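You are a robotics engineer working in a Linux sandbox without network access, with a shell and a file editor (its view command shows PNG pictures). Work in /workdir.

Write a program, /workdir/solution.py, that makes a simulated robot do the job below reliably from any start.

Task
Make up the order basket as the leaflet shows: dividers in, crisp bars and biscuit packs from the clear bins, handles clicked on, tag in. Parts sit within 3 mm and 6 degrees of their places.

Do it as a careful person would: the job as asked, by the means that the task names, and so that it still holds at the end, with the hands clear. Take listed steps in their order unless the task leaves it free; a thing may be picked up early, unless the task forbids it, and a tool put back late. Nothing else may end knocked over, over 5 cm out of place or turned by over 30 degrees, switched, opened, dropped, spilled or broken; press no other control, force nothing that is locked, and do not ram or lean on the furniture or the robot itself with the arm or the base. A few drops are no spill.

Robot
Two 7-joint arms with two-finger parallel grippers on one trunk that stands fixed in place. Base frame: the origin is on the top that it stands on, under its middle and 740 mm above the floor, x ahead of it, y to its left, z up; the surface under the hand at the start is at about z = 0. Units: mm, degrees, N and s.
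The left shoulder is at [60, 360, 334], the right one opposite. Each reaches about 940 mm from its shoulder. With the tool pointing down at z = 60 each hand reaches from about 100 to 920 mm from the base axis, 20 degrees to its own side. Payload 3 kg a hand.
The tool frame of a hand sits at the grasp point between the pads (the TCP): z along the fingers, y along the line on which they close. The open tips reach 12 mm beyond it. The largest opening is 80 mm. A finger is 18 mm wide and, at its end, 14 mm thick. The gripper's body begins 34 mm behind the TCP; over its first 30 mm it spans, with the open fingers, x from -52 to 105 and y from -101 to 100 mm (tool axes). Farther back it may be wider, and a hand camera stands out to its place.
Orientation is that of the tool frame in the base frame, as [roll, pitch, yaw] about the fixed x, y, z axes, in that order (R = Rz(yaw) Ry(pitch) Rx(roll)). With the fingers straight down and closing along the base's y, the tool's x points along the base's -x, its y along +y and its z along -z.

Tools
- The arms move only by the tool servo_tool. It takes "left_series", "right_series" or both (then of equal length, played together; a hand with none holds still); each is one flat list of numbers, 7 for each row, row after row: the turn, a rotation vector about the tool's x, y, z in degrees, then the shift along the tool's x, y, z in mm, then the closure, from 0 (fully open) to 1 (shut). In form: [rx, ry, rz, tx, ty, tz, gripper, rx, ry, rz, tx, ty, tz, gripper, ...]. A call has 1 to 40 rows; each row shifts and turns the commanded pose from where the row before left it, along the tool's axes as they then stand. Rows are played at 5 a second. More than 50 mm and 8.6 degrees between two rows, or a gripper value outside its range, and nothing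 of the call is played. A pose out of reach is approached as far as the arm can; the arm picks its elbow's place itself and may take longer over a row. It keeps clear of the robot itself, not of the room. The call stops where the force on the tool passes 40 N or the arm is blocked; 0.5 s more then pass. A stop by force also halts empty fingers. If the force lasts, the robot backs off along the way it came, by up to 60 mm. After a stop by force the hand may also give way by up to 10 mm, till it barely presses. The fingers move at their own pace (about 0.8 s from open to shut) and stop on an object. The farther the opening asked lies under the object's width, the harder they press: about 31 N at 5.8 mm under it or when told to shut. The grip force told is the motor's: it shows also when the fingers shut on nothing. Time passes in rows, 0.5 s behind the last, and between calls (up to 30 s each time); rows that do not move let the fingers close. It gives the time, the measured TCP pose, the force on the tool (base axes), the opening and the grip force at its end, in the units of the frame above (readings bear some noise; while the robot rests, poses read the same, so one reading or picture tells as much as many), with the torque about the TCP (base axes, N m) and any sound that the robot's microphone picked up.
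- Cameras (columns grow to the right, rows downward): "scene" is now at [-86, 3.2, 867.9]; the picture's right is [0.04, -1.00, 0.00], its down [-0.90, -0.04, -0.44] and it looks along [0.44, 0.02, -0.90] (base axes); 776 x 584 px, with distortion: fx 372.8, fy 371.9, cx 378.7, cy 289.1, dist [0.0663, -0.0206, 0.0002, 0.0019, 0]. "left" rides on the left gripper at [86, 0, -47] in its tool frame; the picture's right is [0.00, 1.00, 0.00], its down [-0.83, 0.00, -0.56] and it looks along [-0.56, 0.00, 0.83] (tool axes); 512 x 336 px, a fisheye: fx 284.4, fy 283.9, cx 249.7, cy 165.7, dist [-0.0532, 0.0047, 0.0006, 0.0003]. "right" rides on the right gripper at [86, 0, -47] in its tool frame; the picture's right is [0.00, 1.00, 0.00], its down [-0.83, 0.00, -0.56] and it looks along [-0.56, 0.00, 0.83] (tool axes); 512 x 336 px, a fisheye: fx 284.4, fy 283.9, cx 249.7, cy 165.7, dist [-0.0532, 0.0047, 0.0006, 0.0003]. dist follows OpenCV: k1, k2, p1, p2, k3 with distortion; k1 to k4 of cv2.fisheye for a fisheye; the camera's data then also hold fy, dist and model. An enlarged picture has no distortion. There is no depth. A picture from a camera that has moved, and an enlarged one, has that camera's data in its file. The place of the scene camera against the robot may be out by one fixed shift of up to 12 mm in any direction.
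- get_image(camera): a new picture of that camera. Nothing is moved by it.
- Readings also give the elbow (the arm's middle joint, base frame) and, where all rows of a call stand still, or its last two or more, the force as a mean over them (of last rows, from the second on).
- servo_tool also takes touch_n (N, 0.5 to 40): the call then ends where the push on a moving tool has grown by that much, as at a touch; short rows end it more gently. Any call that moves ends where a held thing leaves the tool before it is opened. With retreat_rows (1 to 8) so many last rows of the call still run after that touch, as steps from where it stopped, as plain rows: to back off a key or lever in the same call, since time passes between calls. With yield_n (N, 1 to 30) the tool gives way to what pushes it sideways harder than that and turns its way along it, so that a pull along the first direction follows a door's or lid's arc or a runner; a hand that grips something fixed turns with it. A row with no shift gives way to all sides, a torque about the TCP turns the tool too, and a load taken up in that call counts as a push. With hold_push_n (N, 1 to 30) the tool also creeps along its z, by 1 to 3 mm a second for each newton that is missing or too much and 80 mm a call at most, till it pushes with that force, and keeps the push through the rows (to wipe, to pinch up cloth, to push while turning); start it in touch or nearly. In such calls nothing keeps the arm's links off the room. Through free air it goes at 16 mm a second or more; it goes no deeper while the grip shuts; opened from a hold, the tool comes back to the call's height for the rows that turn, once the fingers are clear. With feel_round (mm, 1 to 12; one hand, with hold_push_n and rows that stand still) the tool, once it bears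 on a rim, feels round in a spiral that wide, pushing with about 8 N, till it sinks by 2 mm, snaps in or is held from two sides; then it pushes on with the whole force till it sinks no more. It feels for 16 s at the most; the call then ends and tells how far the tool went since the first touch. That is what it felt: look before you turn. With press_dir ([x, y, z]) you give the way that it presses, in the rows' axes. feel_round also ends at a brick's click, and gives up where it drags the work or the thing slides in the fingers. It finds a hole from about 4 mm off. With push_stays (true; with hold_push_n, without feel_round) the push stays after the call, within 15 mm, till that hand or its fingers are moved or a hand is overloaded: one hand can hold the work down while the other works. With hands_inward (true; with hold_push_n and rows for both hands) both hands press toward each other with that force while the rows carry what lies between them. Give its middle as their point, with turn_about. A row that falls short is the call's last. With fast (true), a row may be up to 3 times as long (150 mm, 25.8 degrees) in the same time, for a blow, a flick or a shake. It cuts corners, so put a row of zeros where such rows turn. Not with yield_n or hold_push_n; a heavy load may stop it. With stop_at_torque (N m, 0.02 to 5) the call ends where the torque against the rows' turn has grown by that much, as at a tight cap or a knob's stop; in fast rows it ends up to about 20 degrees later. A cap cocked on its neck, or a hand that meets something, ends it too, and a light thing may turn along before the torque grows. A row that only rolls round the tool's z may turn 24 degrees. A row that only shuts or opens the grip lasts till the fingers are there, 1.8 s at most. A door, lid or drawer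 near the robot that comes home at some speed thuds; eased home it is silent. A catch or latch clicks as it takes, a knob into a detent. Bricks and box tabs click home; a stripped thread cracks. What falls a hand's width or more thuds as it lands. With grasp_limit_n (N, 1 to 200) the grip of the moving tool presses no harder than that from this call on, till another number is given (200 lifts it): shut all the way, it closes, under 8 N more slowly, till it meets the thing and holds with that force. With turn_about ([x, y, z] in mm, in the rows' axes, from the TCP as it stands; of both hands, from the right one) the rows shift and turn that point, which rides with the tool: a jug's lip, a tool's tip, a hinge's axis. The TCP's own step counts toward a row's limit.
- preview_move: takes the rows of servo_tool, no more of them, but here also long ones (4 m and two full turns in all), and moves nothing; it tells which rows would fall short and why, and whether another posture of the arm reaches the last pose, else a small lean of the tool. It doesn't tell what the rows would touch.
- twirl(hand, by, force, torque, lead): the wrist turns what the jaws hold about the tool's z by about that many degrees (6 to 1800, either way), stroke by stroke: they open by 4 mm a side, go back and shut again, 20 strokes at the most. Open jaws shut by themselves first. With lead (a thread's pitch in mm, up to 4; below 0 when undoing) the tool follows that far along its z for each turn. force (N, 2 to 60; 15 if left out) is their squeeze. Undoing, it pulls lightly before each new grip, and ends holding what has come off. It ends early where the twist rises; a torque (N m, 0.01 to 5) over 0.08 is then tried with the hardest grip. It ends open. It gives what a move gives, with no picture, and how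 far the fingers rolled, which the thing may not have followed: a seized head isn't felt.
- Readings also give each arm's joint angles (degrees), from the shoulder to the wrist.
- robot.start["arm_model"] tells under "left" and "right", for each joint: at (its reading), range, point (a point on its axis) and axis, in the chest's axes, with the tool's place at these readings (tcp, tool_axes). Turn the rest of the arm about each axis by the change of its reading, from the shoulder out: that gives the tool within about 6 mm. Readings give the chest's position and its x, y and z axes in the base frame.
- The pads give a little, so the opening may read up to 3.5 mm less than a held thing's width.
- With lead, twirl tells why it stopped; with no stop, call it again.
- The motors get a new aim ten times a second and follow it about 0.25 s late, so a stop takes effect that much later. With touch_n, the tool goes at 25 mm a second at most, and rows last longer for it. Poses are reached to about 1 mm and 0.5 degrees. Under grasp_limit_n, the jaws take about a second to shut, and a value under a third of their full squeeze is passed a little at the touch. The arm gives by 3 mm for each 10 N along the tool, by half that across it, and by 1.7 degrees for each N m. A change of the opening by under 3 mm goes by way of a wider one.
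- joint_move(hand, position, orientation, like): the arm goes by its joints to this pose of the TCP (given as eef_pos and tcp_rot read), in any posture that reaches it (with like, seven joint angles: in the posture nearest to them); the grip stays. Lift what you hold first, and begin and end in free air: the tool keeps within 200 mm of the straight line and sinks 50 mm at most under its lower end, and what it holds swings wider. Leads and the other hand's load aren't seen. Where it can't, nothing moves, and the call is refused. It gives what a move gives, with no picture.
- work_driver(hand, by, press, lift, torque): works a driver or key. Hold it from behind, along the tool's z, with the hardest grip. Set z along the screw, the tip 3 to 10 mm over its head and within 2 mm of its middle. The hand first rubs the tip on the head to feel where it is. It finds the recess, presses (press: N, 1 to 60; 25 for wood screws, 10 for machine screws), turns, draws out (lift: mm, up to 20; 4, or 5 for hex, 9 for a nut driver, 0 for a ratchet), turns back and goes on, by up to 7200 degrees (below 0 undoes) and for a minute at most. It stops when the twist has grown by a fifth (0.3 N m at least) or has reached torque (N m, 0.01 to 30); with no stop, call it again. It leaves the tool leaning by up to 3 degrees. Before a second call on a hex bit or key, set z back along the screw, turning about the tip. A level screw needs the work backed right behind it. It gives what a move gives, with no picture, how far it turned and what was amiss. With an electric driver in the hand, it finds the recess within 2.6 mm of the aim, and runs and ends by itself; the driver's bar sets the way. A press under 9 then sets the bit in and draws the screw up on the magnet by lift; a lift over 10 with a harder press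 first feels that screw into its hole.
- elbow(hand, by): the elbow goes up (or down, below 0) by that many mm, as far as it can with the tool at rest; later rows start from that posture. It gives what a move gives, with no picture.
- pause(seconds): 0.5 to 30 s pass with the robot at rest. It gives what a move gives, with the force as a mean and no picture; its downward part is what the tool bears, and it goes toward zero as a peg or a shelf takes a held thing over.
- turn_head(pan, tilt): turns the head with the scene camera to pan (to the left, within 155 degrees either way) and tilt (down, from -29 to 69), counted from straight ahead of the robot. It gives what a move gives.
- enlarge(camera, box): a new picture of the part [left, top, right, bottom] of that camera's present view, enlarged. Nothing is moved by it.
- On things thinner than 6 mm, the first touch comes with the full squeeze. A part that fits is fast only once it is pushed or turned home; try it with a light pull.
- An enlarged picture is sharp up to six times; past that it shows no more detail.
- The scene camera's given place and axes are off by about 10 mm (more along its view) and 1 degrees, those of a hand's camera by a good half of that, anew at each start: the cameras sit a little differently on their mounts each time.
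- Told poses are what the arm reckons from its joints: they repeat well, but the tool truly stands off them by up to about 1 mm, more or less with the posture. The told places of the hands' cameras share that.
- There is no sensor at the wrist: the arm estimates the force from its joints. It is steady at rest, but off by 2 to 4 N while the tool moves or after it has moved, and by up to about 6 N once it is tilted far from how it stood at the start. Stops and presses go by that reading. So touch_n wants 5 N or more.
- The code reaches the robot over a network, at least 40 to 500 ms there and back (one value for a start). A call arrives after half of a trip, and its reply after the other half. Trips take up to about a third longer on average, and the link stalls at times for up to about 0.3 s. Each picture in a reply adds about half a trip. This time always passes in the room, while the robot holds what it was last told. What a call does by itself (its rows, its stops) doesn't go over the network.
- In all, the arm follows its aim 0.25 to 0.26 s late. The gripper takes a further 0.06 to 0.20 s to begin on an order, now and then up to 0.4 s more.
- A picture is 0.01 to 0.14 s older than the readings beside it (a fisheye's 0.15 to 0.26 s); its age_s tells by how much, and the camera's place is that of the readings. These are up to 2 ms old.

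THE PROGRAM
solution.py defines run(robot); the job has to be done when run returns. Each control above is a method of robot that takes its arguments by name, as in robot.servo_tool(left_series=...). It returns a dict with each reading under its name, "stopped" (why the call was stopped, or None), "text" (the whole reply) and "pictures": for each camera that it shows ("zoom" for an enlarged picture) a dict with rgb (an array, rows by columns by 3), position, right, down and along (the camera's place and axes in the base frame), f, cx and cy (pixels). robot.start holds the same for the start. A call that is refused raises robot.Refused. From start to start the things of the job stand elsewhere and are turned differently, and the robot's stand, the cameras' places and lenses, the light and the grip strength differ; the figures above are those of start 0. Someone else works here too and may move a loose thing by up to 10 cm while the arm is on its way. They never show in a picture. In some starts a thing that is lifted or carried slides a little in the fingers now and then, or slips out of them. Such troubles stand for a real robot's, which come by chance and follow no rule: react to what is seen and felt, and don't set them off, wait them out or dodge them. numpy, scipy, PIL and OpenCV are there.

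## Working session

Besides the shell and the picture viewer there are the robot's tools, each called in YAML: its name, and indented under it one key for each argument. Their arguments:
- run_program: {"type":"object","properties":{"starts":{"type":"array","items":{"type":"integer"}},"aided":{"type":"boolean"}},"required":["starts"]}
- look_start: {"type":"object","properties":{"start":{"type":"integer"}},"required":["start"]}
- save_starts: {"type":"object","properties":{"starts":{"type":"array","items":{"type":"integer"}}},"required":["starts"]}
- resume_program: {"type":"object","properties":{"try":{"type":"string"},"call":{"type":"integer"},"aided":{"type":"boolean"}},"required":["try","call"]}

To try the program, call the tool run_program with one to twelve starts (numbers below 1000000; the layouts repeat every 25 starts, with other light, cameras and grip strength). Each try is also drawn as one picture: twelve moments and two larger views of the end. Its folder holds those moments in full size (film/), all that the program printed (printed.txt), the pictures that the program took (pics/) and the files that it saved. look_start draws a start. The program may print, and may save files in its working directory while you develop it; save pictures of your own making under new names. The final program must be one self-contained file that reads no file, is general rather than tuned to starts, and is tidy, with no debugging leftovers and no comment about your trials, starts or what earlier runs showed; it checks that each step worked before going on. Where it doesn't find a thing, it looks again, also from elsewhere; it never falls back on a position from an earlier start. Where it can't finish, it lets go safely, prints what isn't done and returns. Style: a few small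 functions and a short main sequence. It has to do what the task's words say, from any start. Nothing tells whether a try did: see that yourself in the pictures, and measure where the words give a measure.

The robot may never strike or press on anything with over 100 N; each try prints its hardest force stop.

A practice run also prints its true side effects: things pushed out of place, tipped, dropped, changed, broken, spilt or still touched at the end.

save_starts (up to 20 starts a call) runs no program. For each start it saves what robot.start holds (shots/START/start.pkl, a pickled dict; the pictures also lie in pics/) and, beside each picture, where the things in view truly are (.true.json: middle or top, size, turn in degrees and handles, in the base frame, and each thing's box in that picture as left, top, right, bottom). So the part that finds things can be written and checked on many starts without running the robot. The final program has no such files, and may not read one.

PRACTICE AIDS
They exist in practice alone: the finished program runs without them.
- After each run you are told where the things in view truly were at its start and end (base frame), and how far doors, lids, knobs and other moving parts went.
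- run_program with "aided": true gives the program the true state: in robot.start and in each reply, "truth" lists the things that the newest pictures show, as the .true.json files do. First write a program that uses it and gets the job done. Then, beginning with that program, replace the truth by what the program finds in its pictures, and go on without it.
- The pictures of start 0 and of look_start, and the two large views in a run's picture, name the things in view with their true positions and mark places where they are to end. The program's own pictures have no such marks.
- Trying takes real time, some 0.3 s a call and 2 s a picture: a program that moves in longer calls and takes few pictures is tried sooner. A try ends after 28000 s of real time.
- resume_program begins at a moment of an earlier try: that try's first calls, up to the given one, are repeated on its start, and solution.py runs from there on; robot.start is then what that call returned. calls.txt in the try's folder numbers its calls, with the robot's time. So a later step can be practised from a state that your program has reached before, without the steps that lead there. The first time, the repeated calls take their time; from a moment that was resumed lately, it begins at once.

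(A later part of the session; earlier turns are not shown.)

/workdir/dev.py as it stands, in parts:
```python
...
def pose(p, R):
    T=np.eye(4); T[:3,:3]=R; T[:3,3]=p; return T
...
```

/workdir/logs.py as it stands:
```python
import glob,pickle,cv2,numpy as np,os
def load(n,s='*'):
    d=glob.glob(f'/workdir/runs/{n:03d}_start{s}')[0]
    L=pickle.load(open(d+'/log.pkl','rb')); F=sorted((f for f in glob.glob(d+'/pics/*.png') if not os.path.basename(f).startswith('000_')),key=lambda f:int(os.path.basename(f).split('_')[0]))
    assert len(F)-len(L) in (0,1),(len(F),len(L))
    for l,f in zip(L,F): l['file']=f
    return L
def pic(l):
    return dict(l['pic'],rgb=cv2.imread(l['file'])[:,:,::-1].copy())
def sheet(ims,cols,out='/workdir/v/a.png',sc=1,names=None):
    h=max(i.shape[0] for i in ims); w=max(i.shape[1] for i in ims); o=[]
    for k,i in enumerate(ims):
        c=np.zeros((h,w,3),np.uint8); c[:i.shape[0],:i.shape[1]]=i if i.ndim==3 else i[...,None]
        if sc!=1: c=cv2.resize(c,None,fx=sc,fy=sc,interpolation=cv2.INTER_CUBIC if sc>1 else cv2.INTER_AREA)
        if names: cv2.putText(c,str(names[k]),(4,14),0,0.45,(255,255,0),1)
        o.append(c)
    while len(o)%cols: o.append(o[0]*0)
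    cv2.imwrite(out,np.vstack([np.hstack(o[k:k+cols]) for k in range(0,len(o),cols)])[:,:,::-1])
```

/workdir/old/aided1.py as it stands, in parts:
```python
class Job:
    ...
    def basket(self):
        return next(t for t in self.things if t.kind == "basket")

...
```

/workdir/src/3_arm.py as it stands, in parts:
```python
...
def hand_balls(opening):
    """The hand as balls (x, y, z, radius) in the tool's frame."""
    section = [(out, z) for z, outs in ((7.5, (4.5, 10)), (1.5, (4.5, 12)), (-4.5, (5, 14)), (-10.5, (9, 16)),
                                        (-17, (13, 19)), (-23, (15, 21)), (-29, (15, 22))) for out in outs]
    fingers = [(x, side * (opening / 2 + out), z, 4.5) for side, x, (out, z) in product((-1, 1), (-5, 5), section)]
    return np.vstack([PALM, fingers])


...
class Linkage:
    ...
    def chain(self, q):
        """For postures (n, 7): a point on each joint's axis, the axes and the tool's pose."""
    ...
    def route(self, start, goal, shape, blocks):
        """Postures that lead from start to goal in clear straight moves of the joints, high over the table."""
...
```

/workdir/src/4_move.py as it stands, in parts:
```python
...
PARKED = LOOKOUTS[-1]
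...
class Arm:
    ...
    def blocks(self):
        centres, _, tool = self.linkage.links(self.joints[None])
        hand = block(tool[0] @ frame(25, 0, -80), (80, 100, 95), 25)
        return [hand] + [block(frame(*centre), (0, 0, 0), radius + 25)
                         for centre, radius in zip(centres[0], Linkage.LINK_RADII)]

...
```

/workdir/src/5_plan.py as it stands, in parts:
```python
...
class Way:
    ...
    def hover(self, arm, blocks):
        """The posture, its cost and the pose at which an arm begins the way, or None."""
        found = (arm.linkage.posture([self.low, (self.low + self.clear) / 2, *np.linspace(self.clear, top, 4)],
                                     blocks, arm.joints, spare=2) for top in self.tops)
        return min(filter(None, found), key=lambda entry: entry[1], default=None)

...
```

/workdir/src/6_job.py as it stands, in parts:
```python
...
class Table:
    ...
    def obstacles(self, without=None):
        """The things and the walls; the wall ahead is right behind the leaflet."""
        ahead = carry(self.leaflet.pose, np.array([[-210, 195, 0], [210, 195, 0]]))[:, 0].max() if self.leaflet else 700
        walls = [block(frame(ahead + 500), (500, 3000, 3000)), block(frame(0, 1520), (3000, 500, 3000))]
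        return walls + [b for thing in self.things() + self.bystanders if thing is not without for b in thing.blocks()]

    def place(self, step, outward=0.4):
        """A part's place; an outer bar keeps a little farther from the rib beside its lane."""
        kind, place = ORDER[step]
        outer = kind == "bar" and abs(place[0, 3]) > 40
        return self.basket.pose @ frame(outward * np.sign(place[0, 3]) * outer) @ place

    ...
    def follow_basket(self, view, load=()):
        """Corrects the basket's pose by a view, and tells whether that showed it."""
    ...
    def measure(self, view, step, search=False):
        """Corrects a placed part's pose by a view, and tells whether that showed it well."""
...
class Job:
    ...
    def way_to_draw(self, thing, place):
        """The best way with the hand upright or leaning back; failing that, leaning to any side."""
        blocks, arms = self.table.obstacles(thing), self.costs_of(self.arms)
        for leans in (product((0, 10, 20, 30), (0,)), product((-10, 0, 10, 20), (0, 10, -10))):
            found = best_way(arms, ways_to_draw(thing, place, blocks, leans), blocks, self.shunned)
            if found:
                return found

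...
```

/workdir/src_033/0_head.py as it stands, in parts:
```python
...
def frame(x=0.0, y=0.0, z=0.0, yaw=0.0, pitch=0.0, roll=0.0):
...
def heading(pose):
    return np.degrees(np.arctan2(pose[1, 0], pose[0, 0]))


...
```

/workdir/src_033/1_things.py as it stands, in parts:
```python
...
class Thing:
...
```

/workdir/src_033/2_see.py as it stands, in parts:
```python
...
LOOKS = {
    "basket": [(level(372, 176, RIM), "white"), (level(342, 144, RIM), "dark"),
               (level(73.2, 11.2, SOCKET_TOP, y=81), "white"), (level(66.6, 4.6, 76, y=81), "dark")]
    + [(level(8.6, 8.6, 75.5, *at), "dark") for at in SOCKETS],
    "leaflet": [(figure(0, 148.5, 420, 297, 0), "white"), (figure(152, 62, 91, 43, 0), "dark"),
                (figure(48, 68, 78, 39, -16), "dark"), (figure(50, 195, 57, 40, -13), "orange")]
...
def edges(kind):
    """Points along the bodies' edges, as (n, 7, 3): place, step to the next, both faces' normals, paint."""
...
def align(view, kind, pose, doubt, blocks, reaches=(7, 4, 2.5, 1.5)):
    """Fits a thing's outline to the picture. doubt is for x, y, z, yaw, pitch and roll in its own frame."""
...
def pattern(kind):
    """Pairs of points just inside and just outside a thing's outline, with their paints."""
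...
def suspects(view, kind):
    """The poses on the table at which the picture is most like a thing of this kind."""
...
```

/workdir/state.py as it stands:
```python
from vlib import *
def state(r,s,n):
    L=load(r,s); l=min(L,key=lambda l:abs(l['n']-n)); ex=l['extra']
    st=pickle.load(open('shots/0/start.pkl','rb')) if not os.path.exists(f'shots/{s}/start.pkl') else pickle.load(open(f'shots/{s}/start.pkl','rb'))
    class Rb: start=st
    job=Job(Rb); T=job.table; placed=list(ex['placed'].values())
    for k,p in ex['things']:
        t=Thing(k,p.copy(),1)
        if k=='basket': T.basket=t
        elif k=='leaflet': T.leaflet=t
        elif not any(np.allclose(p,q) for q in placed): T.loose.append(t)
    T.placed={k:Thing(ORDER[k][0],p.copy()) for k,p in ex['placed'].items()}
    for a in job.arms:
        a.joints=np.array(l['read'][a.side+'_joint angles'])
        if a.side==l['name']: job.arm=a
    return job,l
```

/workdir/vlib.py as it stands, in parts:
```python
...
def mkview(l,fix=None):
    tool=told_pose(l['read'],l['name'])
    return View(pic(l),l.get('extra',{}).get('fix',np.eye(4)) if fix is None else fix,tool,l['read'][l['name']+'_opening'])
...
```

View /workdir/v/a.png

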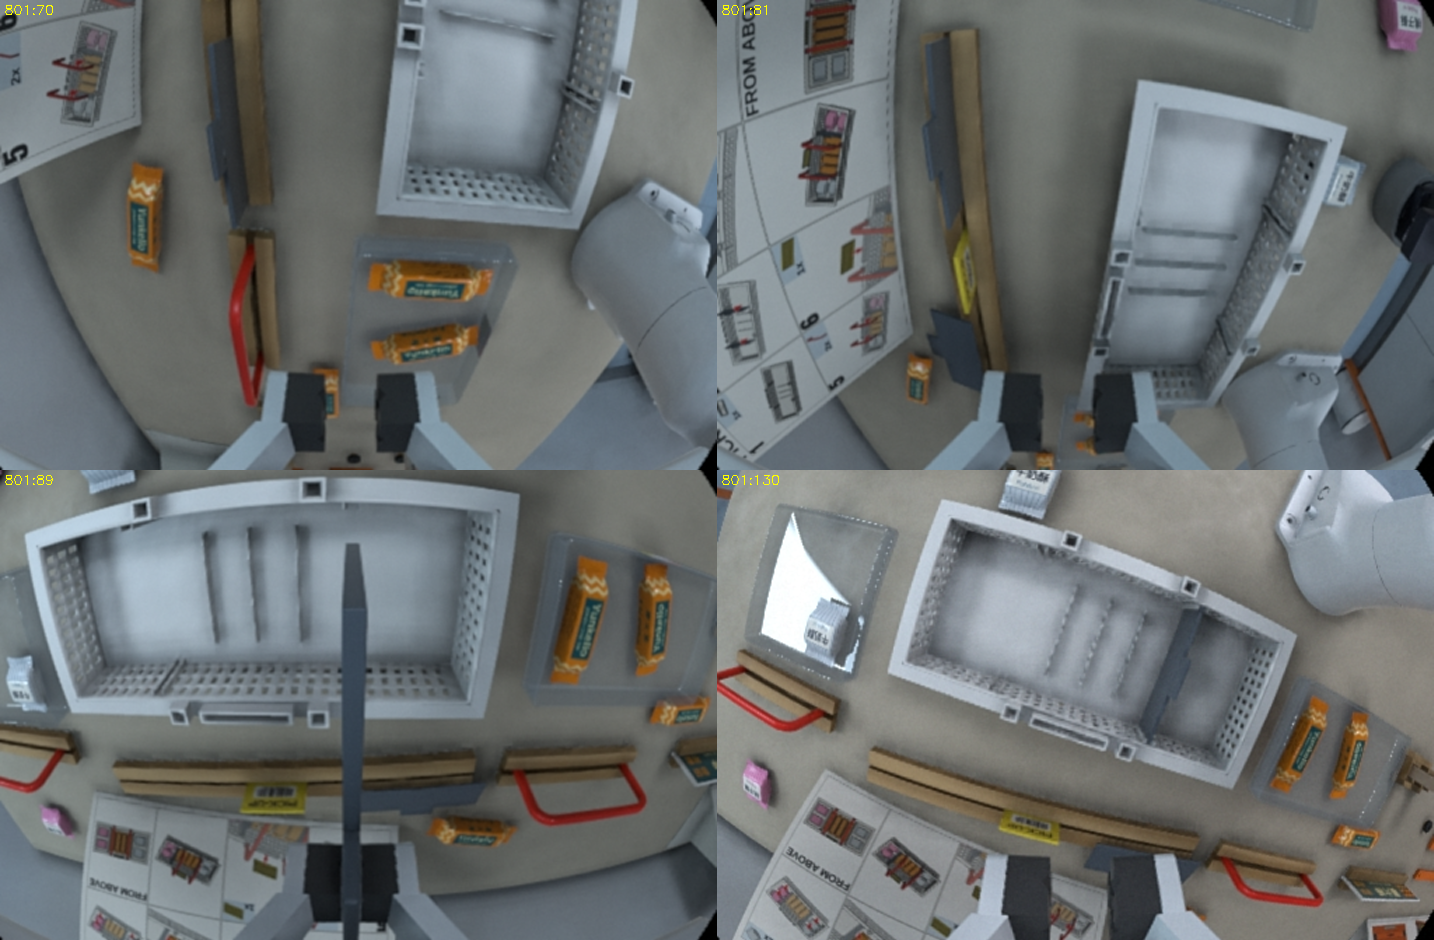

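View /workdir/runs/036_start821/film.png

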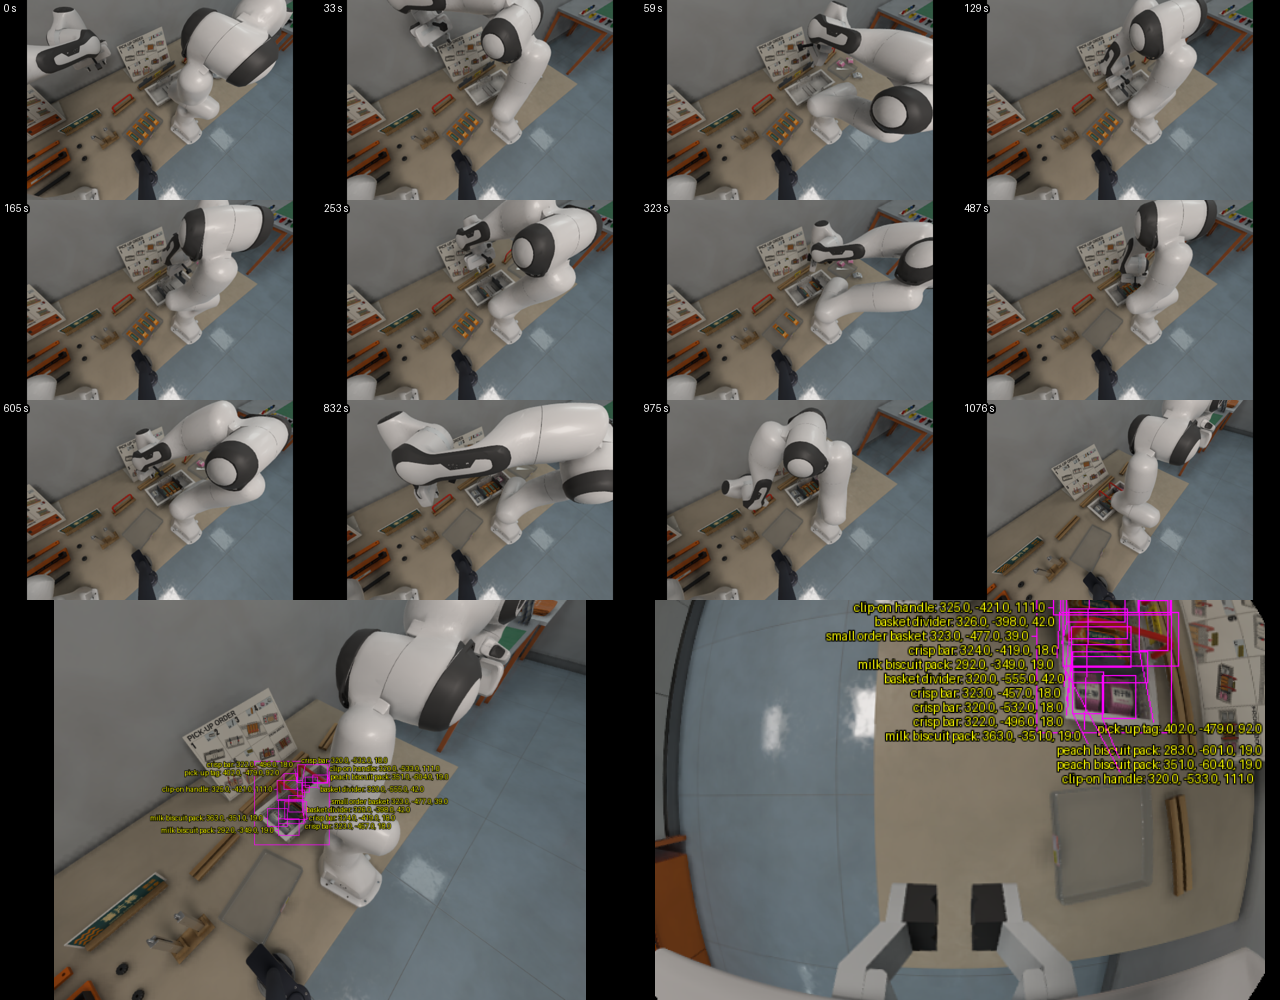

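```bash
cd /workdir && cat tr.sh; sh tr.sh 036 821 | grep -E "stock|PICK|ROOM|Step|stopped|REFUS|drawn|low hover" | cut -c1-150; python3 - <<'E'
from logs import *
L=load(36,821); last=None
for l in L:
    s=[(t['centre'],t['tilt'],t['yaw']) for t in l['truth'] if 'leaflet' in t['name']]
    if s: print(l['n'],s[0],end='; ')
E
```

```text
# usage: tr.sh run start [grep pattern]
cut -c1-200 /workdir/runs/$1_start$2/trace.txt | sed 's/the force on the tool changed by as much as was asked.*/TOUCH/; s/measured/meas/; s/vs truth/~/; s/lined: held/held/; s/basket/b/; s/, /,/g; s/ 0\.0 y/ y/g; s/ t0)/)/g' | grep -v "TOUCH'}$" | grep -E "${3:-.}"
[38 t=67] stock ['right'] pos(259,101)0.32 boa(474,191)0.33 bas(326,-478)0.00 lea(581,-493)0.24 han(421,-105)0.94 han(505,-874)0.43 bar(207,-204)0.80 
[38 t=67] PICK divider [491.0,-354.0] right cost 2.7 [0.0,62.0] 30 4 (0,0,0)
[62 t=139] PICK divider [512.7,-623.6] right cost 1.5 [0.0,62.0] 15 4 (0,0,0)
[86 t=182] PICK bar [165.8,-40.9] right cost 8.8 [45.0,30.0] 0 30 (180,0,0)
[107 t=234] PICK bar [191.9,-151.9] right cost 9.2 [-45.0,27.0] 30 30 (0,0,0)
[135 t=302]   drawn r [49.0,37.0] yaw -51 lean 0 dz 0.3
[136 t=302] PICK bar [176.4,-94.1] right cost 4.2 [-45.0,27.0] 15 30 (0,0,0)
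[162 t=398]   low hover 228.0 slant 47.3 [65.0,9.0,6.0,123.0,-1.0,48.0,84.0]
[167 t=412]   drawn l [-265.0,-126.0] yaw -75 lean 0 dz 2.5
[167 t=412] ROOM bar [206.7,-206.0] cost 10.3 to [201.2,-180.6]
[167 t=412] PICK bar [201.2,-180.6] right cost 4.9 [-45.0,27.0] 30 30 (0,0,0)
[197 t=495]   drawn r [14.0,-22.0] yaw -130 lean 20 dz 0.3
[214 t=526]   drawn r [-54.0,-3.0] yaw -128 lean 30 dz 0.3
[222 t=538] PICK milk [183.3,-897.3] right cost 7.5 [0.0,30.0] 15 47 (0,0,0)
[252 t=599]   drawn r [-129.0,22.0] yaw -78 lean 10 dz -0.1
[261 t=616]   drawn r [-124.0,25.0] yaw -81 lean 10 dz -0.0
[262 t=616] PICK milk [167.0,-670.1] right cost 10.6 [0.0,23.0] 30 73 (0,0,0)
[292 t=694]   drawn l [-120.0,-33.0] yaw -19 lean 20 dz 0.4
[307 t=719] PICK peach [370.1,-890.7] right cost 5.2 [0.0,30.0] 0 47 (0,0,0)
[333 t=773]   drawn r [136.0,19.0] yaw -26 lean 10 dz -0.2
[341 t=790]   drawn r [118.0,35.0] yaw -7 lean 0 dz -0.2
[377 t=841] stock ['right'] pos(259,101)0.32 boa(474,191)0.33 bas(321,-476)0.00 lea(577,-495)0.39 han(421,-105)2.69 han(504,-875)2.32 tag(504,-491)1.7
Step 10: no peach was found within reach
[378 t=872] PICK peach [348.1,-988.0] right cost 7.0 [0.0,30.0] 15 47 (180,0,0)
[406 t=928]   drawn r [130.0,-33.0] yaw -174 lean 0 dz -0.1
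[418 t=956]   drawn r [124.0,33.0] yaw 19 lean 0 dz 0.4
[422 t=964] PICK handle [421.1,-104.9] right cost 2.4 [16.0,87.0] 30 10 (0,0,0)
   [439 servo_tool t=993] {'stopped': 'stopped in row 13 (right hand): TOUCH','heard': 'snap'}
[445 t=1000] PICK handle [503.3,-874.5] right cost 1.8 [16.0,87.0] 0 10 (180,0,0)
   [462 servo_tool t=1029] {'stopped': 'stopped in row 13 (right hand): TOUCH','heard': 'snap'}
[468 t=1037] PICK tag [504.0,-490.7] right cost 0.8 [6.0,47.0] 0 4 (180,0,0)
Step score OK 2.1 mm 3 deg | d:0.4/0.9 b:1.9/1.3/1.2/0.4 m:2.1/1.5 p:1.0/1.2 h:0.3/0.6 t:1.9
32 ([674.0, -495.0, 133.0], 0, -90.0); 38 ([674.0, -495.0, 133.0], 0, -90.0); 52 ([674.0, -495.0, 133.0], 0, -90.0); 62 ([674.0, -495.0, 133.0], 0, -90.0); 67 ([674.0, -495.0, 133.0], 0, -90.0); 76 ([674.0, -495.0, 133.0], 0, -90.0); 101 ([674.0, -495.0, 133.0], 0, -90.0); 107 ([674.0, -495.0, 133.0], 0, -90.0); 121 ([674.0, -495.0, 133.0], 0, -90.0); 127 ([674.0, -495.0, 133.0], 0, -90.0); 136 ([674.0, -495.0, 133.0], 0, -90.0); 150 ([674.0, -495.0, 133.0], 0, -90.0); 156 ([674.0, -495.0, 133.0], 0, -90.0); 183 ([674.0, -495.0, 133.0], 0, -90.0); 189 ([674.0, -495.0, 133.0], 0, -90.0); 198 ([674.0, -495.0, 133.0], 0, -90.0); 202 ([674.0, -495.0, 133.0], 0, -90.0); 206 ([674.0, -495.0, 133.0], 0, -90.0); 218 ([674.0, -495.0, 133.0], 0, -90.0); 222 ([674.0, -495.0, 133.0], 0, -90.0); 238 ([674.0, -495.0, 133.0], 0, -90.0); 244 ([674.0, -495.0, 133.0], 0, -90.0); 253 ([674.0, -495.0, 133.0], 0, -90.0); 262 ([674.0, -495.0, 133.0], 0, -90.0); 302 ([674.0, -495.0, 133.0], 0, -90.0); 307 ([674.0, -495.0, 133.0], 0, -90.0); 318 ([674.0, -495.0, 133.0], 0, -90.0); 324 ([674.0, -495.0, 133.0], 0, -90.0); 342 ([674.0, -495.0, 133.0], 0, -90.0); 355 ([674.0, -495.0, 133.0], 0, -90.0); 362 ([674.0, -495.0, 133.0],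 0, -90.0); 369 ([674.0, -495.0, 133.0], 0, -90.0); 435 ([674.0, -495.0, 133.0], 0, -90.0); 445 ([674.0, -495.0, 133.0], 0, -90.0); 458 ([674.0, -495.0, 133.0], 0, -90.0); 460 ([674.0, -495.0, 133.0], 0, -90.0); 472 ([674.0, -495.0, 133.0], 0, -90.0); 480 ([674.0, -495.0, 133.0], 0, -90.0); 482 ([674.0, -495.0, 133.0], 0, -90.0); 489 ([674.0, -495.0, 133.0], 0, -90.0); 
```

```bash
cd /workdir && ls runs/036_start821/film; python3 - <<'E'
from logs import *
import json
L=load(36,821); names=set()
for l in L: names|={t['name'] for t in l['truth']}
print(names)
for l in L[:8]: print(l['n'],l['name'],l['read']['left_eef_pos'],l['read']['right_eef_pos'])
F=sorted(glob.glob('runs/036_start821/film/*'))
ims=[cv2.imread(f)[:,:,::-1] for f in F[:4]]; print(ims[0].shape)
sheet(ims,2,sc=0.85,names=[os.path.basename(f) for f in F[:4]])
j=json.load(open('runs/036_start821/pics/000_left.json')); print(j['position'])
j=json.load(open('runs/036_start821/pics/000_right.json')); print(j['position'])
E
head -20 runs/036_start821/calls.txt | tr '\n' ';'
```

```text
00_0s.png
01_33s.png
02_59s.png
03_129s.png
04_165s.png
05_253s.png
06_323s.png
07_487s.png
08_605s.png
09_832s.png
10_975s.png
11_1076s.png
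{'low crisp bar bin', 'right handle holder', 'name board holder', 'divider holder', 'grooved post', 'milk biscuit pack', 'peach biscuit pack', 'offer star', 'number five tile', 'crisp bar', 'number one tile', 'left handle holder', 'small order basket', 'clip-on handle', 'low biscuit pack bin', 'leaflet', 'name board', 'post holder', 'basket divider', 'pick-up tag'}
5 left [279.1, -20.4, 442.8] [59.5, -799.5, 442.5]
7 left [485.0, 245.4, 442.4] [59.5, -799.6, 442.6]
11 left [420.2, 611.9, 442.3] [60.2, -799.4, 442.3]
18 right [60.0, 800.1, 442.2] [279.3, 20.4, 442.2]
20 right [60.1, 800.1, 442.3] [485.0, -244.9, 442.3]
24 right [59.9, 800.1, 442.4] [419.8, -611.7, 442.1]
26 right [60.3, 800.0, 442.3] [59.8, -798.9, 442.9]
29 right [60.0, 800.0, 442.3] [302.4, -372.2, 341.6]
(400, 640, 3)
[469.6, -85.3, 382.6]
[-17.0, -780.7, 361.9]
1 1.2 s servo_tool;2 2.3 s servo_tool;3 5.2 s joint_move;4 7.1 s joint_move;5 7.3 s get_image;6 10.3 s joint_move;7 10.4 s get_image;8 11.8 s joint_move;9 14.0 s joint_move;10 15.3 s joint_move;11 15.5 s get_image;12 17.4 s joint_move;13 20.4 s joint_move;14 22.9 s joint_move;15 26.0 s joint_move;16 28.2 s joint_move;17 30.0 s joint_move;18 30.2 s get_image;19 32.6 s joint_move;20 32.7 s get_image;
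```

View /workdir/v/a.png

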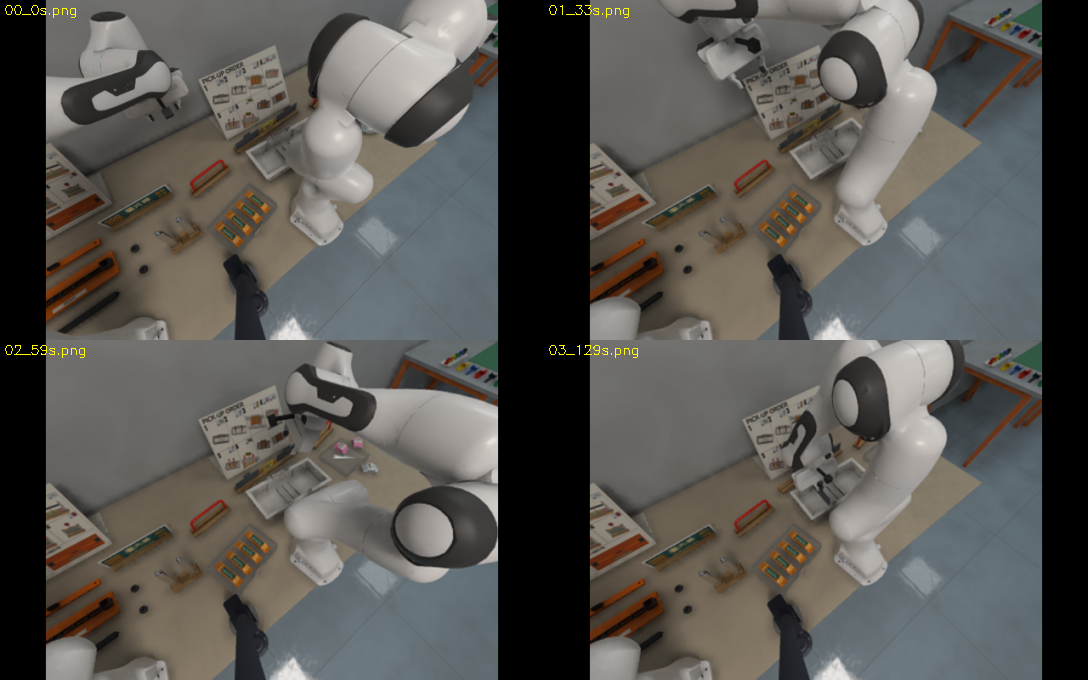

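```bash
cd /workdir && rm -f v/a.png; python3 - <<'E'
from logs import *
F=sorted(glob.glob('runs/036_start821/film/*'))
ims=[cv2.imread(f)[120:330,50:260,::-1] for f in F[4:]]
L=load(36,821); l=[l for l in L if l['n']==7][0]; l2=[l for l in L if l['n']==11][0]
ims+=[cv2.resize(pic(x)['rgb'],None,fx=.41,fy=.41) for x in (l,l2)]
sheet(ims,5,sc=1.3,names=[os.path.basename(f) for f in F[4:]]+['7','11'])
E
grep -n "" runs/036_start821/calls.txt | sed -n '151,180p;275,300p' | cut -d: -f2 | sed 's/joint_move/J/;s/servo_tool/S/;s/get_image/I/;s/ s / /' | tr '\n' ';'; grep -il "sign leaflet" shots/*/pics/*.true.json | head -3
```

```text
151 345.2 S;152 349.4 S;153 350.6 S;154 352.8 S;155 354.3 S;156 354.4 I;157 385.9 S;158 388.1 J;159 390.2 J;160 392.3 J;161 395.7 J;162 398.4 J;163 401.0 S;164 404.5 S;165 408.2 S;166 409.5 S;167 411.5 S;168 437.4 S;169 440.0 J;170 443.1 J;171 445.6 J;172 448.4 J;173 450.6 J;174 450.8 I;175 453.4 S;176 454.2 S;177 456.5 S;178 458.0 S;179 460.0 S;180 462.0 S;275 648.9 I;276 650.9 S;277 652.9 S;278 654.0 S;279 655.3 S;280 656.9 S;281 657.1 I;282 672.1 S;283 674.4 J;284 676.5 J;285 678.8 J;286 682.5 J;287 684.1 J;288 686.0 S;289 689.6 S;290 691.1 S;291 692.4 S;292 694.2 S;293 695.6 J;294 698.6 J;295 701.7 J;296 702.9 J;297 704.9 J;298 706.7 J;299 706.9 I;300 709.0 J;
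```

View /workdir/v/a.png

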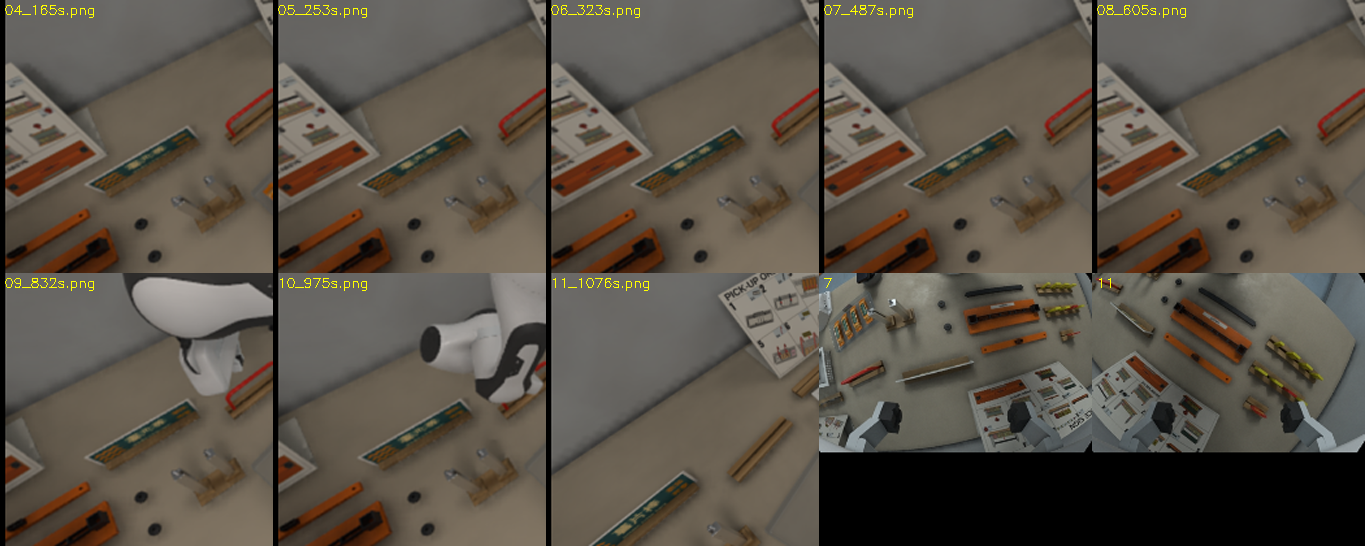

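```bash
cd /workdir && cat > t71.py <<'E'
from state import *
job,l=state(36,821,281); T=job.table
L=load(36,821); l2=[x for x in L if x['n']==281][0]
job.workers=[job.arms[0]]; job.arms[0].joints=PARKED.copy()
T.bystanders=[Thing('posts',frame(259,101,0,90)),Thing('board',frame(474,191,0,90))]
v=mkview(l2); T.follow_basket(v); print(T.measure(v,7))
arm,way,tool=job.way_to_draw(T.placed[7],T.place(7)); print(arm.side,(inv(T.basket.pose)@way.low)[:3,3])
q,c,P=way.hover(arm,T.obstacles(T.placed[7])); bl=T.obstacles()+job.arms[0].blocks()
for a,b in((PARKED,q),(q,PARKED)):
    st=[a]+arm.linkage.route(a,b,hand_balls(0),bl); line=np.vstack([np.linspace(x,y,8) for x,y in zip(st,st[1:])])
    print(len(st)); print(arm.linkage.chain(line)[2][:,:3,3].round().tolist())
# where is the sign leaflet?
for n in (7,11):
    v=mkview([x for x in L if x['n']==n][0])
    LO=LOOKS['leaflet']; LOOKS['leaflet']=LO[:1]; edges.cache_clear(); pattern.cache_clear()
    for p in suspects(v,'leaflet'):
        s=align(v,'leaflet',p,(30,30,2,8,1,3),[],(25,15,8,4,2)); print(n,s.pose[:3,3].round(),round(heading(s.pose)),'%.2f %.2f'%(s.shown,s.support))
E
OMP_NUM_THREADS=1 python3 t71.py
```

```text
True
left [-120.15  -32.89   48.51]
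4
[[60.0, 800.0, 442.0], [55.0, 793.0, 446.0], [49.0, 786.0, 450.0], [44.0, 779.0, 453.0], [39.0, 772.0, 456.0], [34.0, 764.0, 459.0], [29.0, 757.0, 462.0], [25.0, 750.0, 464.0], [25.0, 750.0, 464.0], [181.0, 786.0, 404.0], [358.0, 746.0, 342.0], [519.0, 620.0, 281.0], [620.0, 415.0, 230.0], [624.0, 164.0, 198.0], [518.0, -79.0, 195.0], [318.0, -262.0, 228.0], [318.0, -262.0, 228.0], [317.0, -268.0, 229.0], [316.0, -274.0, 229.0], [315.0, -280.0, 230.0], [315.0, -286.0, 230.0], [315.0, -292.0, 230.0], [314.0, -297.0, 230.0], [314.0, -303.0, 230.0]]
4
[[314.0, -303.0, 230.0], [314.0, -297.0, 230.0], [315.0, -292.0, 230.0], [315.0, -286.0, 230.0], [315.0, -280.0, 230.0], [316.0, -274.0, 229.0], [317.0, -268.0, 229.0], [318.0, -262.0, 228.0], [318.0, -262.0, 228.0], [518.0, -79.0, 195.0], [624.0, 164.0, 198.0], [620.0, 415.0, 230.0], [519.0, 620.0, 281.0], [358.0, 746.0, 342.0], [181.0, 786.0, 404.0], [25.0, 750.0, 464.0], [25.0, 750.0, 464.0], [29.0, 757.0, 462.0], [34.0, 764.0, 459.0], [39.0, 772.0, 456.0], [44.0, 779.0, 453.0], [49.0, 786.0, 450.0], [55.0, 793.0, 446.0], [60.0, 800.0, 442.0]]
7 [572. 488.   6.] -90 0.70 0.95
7 [574. 487.  -2.] -90 0.71 0.88
7 [281. 129.   1.] -101 0.96 0.37
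7 [283. 119.   2.] -97 0.99 0.28
11 [571. 484.   2.] -90 0.62 0.97
11 [249. 434.   1.] -91 1.00 0.25
11 [253. 461.   3.] -87 1.00 0.29
11 [350. 477.   0.] -90 1.00 0.18
```

```bash
cd /workdir && wc -l src/*.py && cat src/0_head.py src/1_things.py
```

```text
   78 src/0_head.py
   95 src/1_things.py
  356 src/2_see.py
  172 src/3_arm.py
  114 src/4_move.py
  205 src/5_plan.py
  564 src/6_job.py
 1584 total
"""Makes up the pick-up order basket: dividers, crisp bars, biscuit packs, handles, tag.

Lengths are in mm and angles in degrees; poses are 4 x 4 matrices. A thing's own frame lies under
its middle, with x along its length and z up.
"""
from dataclasses import dataclass
from functools import lru_cache
from itertools import chain, groupby, product

import cv2
import numpy as np
from numpy.linalg import inv, norm
from scipy.ndimage import maximum_filter
from scipy.spatial import ConvexHull
from scipy.spatial.transform import Rotation


class Trouble(Exception):
    """A step did not work out."""


# ---------------------------------------------------------------------------------- geometry

def frame(x=0.0, y=0.0, z=0.0, yaw=0.0, pitch=0.0, roll=0.0):
    angles = np.radians([yaw, pitch, roll])
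    (cy, cp, cr), (sy, sp, sr) = np.cos(angles).tolist(), np.sin(angles).tolist()
    return np.array([[cy * cp, cy * sp * sr - sy * cr, cy * sp * cr + sy * sr, x],
                     [sy * cp, sy * sp * sr + cy * cr, sy * sp * cr - cy * sr, y],
                     [-sp, cp * sr, cp * cr, z],
                     [0, 0, 0, 1]])


def carry(pose, points):
    """The points of a frame, as seen from outside it. Both may be stacks."""
    return points @ np.swapaxes(pose[..., :3, :3], -1, -2) + pose[..., None, :3, 3]


def raised(pose, by):
    return frame(z=by) @ pose


def heading(pose):
    return np.degrees(np.arctan2(pose[1, 0], pose[0, 0]))


def gap(a, b):
    return norm(a[:3, 3] - b[:3, 3])


def turn_between(a, b):
    return Rotation.from_matrix(a[:3, :3].T @ b[:3, :3]).as_rotvec(degrees=True)


def nearer_way_round(pose, other):
    return pose @ frame(yaw=180 * (norm(turn_between(pose, other)) > 90))


def block(pose, half, rounding=0.0):
    """An obstacle: a box about the pose's origin, grown by the rounding."""
    return np.r_[inv(pose)[:3].ravel(), half, rounding]


def floor_at(z):
    return block(frame(z=z - 500), (3000, 3000, 500))


def clearance(centres, radii, blocks):
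    """The least distance, up to 50, between balls (..., n, 3) and blocks; below 0 they overlap."""
    def distances(points, blocks):
        into = blocks[:, :12].reshape(-1, 3, 4)
        out = np.abs(into[..., :3] @ points.T + into[..., 3:]) - blocks[:, 12:15, None]
        return norm(np.maximum(out, 0), axis=1) + np.minimum(out.max(1), 0) - blocks[:, 15:]

    blocks, middles = np.array(blocks), centres.mean(-2, keepdims=True)
    span = (norm(centres - middles, axis=-1) + radii).max()
    near = blocks[distances(middles.reshape(-1, 3), blocks).min(1) < span + 50]
    least = distances(centres.reshape(-1, 3), near).min(0, initial=500).reshape(centres.shape[:-1])
    return np.minimum((least - radii).min(-1), 50)


# ------------------------------------------------------------------------ the things of the job

@dataclass
class Kind:
    count: int
    solids: list                # boxes in its own frame: (middle, half size)
    rests_at: float = 0.0       # height of its foot on the table, in a bin or in its holder
    width: float = 0.0          # between the pads
    grips: tuple = ()           # grasp points: place along its length, height and cost
    stands: bool = False        # it stands in a holder and is put into a slot


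def slab(length, width, bottom, top, x=0.0, y=0.0):
    return (x, y, (bottom + top) / 2), (length / 2, width / 2, (top - bottom) / 2)


def walls(length, width, height):
    """A bin's walls, without their thickness: it is light and gives way to the back of a finger."""
    return ([slab(length, 0.5, 0, height, y=side * (width - 3) / 2) for side in (-1, 1)]
            + [slab(0.5, width, 0, height, x=side * (length - 3) / 2) for side in (-1, 1)])


FLOOR, RIM, SOCKET_TOP, BIN_WALL = 4.0, 66.0, 78.0, 36.0
SOCKETS = list(product((-56, 56), (-81, 81)))
PACKS = ("milk", "peach")
BYSTANDERS = ("posts", "board")     # tall things of the next job on the table
BINS = {"bar bin": (255, 160), "pack bin": (187.5, 187.5)}
PACK = Kind(2, [slab(52, 47, 0, 30), slab(73, 47, 14, 16)], 2, 47, ((0, 30, 0), (0, 34, 0.8), (0, 37, 2.2)))
BAR_FOOT = 41.0                 # half the length of a bar's flat underside
BAR_GRIPS = ([(x, z, cost) for x in (-45, 45) for z, cost in ((27, 0), (30, 1))]
             + [(x, z, cost) for x in (-20, 0, 20) for z, cost in ((28, 0), (32, 0.8), (35, 2.2))])
KINDS = {
    "basket": Kind(1, [slab(372, 16, 0, RIM, y=y) for y in (-80, 80)]
                   + [slab(15, 176, 0, RIM, x=x) for x in (-178.5, 178.5)]
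                   + [slab(15.2, 15.2, RIM, SOCKET_TOP, x, y) for x, y in SOCKETS]
                   + [slab(73, 11.2, RIM, SOCKET_TOP, y=81)]),
    "leaflet": Kind(1, [slab(420, 60, 0, 297, y=30)]),
    "posts": Kind(1, [slab(122, 56, 0, 30)] + [slab(24, 24, 10, 195, x) for x in (-35, 35)]),
    "board": Kind(1, [slab(240, 44, 0, 20), slab(258, 6, 20, 82)]),
    **{name: Kind(1, walls(*size, BIN_WALL)) for name, size in BINS.items()},
    "divider": Kind(2, [slab(142, 4, 0, 56), slab(40, 4, 56, 76)], 8, 4, ((0, 62, 0), (8, 62, 1), (-8, 62, 1)), True),
    "bar": Kind(4, [slab(100, 30, 0, 28), slab(125, 30, 13, 15)], 2, 30, BAR_GRIPS),
    "milk": PACK,
    "peach": PACK,
    "handle": Kind(2, [slab(172, 10, 80, 90)] + [slab(10, 10, 0, 80, x) for x in (-81, 81)],
                   8, 10, ((16, 87, 0), (0, 87, 2)), True),
    "tag": Kind(1, [slab(66, 4, 0, 52)], 8, 4, ((6, 47, 0), (0, 47, 0.5), (12, 47, 0.5)), True),
}

# The leaflet's steps: each part's place in the basket, whose y points to the tag's pocket.
ORDER = ([("divider", frame(x, 0, FLOOR, 90)) for x in (-79, 79)]
         + [("bar", frame(x, 0, FLOOR, 90)) for x in (-56.25, 56.25, -18.75, 18.75)]
         + [("milk", frame(-126, y, FLOOR)) for y in (34, -34)]
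         + [("peach", frame(126, y, FLOOR)) for y in (34, -34)]
         + [("handle", frame(x, 0, RIM, 90)) for x in (-56, 56)]
         + [("tag", frame(0, 81, RIM))])

LEAFLET_LEAN = 27.0


@lru_cache(None)
def kind_balls(kind):
    """A thing as balls (x, y, z, radius) in its own frame."""
    found = []
    for middle, half in KINDS[kind].solids:
        radius = min(half)
        axes = [np.linspace(radius - h, h - radius, int(h / 8) + 2) for h in half]
        found += [(*np.add(middle, point), radius) for point in set(product(*axes))]
    return np.array(found)


@dataclass(eq=False)
class Thing:
    kind: str
    pose: np.ndarray
    votes: float = 0.0          # how sure the pictures are of it
    tries: int = 0              # how often a hand went for it

    def blocks(self):
        pose = self.pose @ frame(roll=-LEAFLET_LEAN) if self.kind == "leaflet" else self.pose
        return [block(pose @ frame(*middle), half) for middle, half in KINDS[self.kind].solids] + self.holder()

    def holder(self):
        in_holder = KINDS[self.kind].stands and abs(self.pose[2, 3] - KINDS[self.kind].rests_at) < 2.5
        return [block(self.pose @ frame(z=2), (KINDS[self.kind].solids[0][1][0] + 12, 22, 10))] if in_holder else []

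    def cover(self):
        """What hides a part of its outline."""
        return self.blocks()[1:] if self.kind in BYSTANDERS else self.holder()

    def overlaps(self, blocks):
        cores = carry(self.pose, kind_balls(self.kind)[:, :3])
        return self.kind not in BINS and clearance(cores[cores[:, 2] > 10], 8 if self.holder() else 0, blocks) < 0
```

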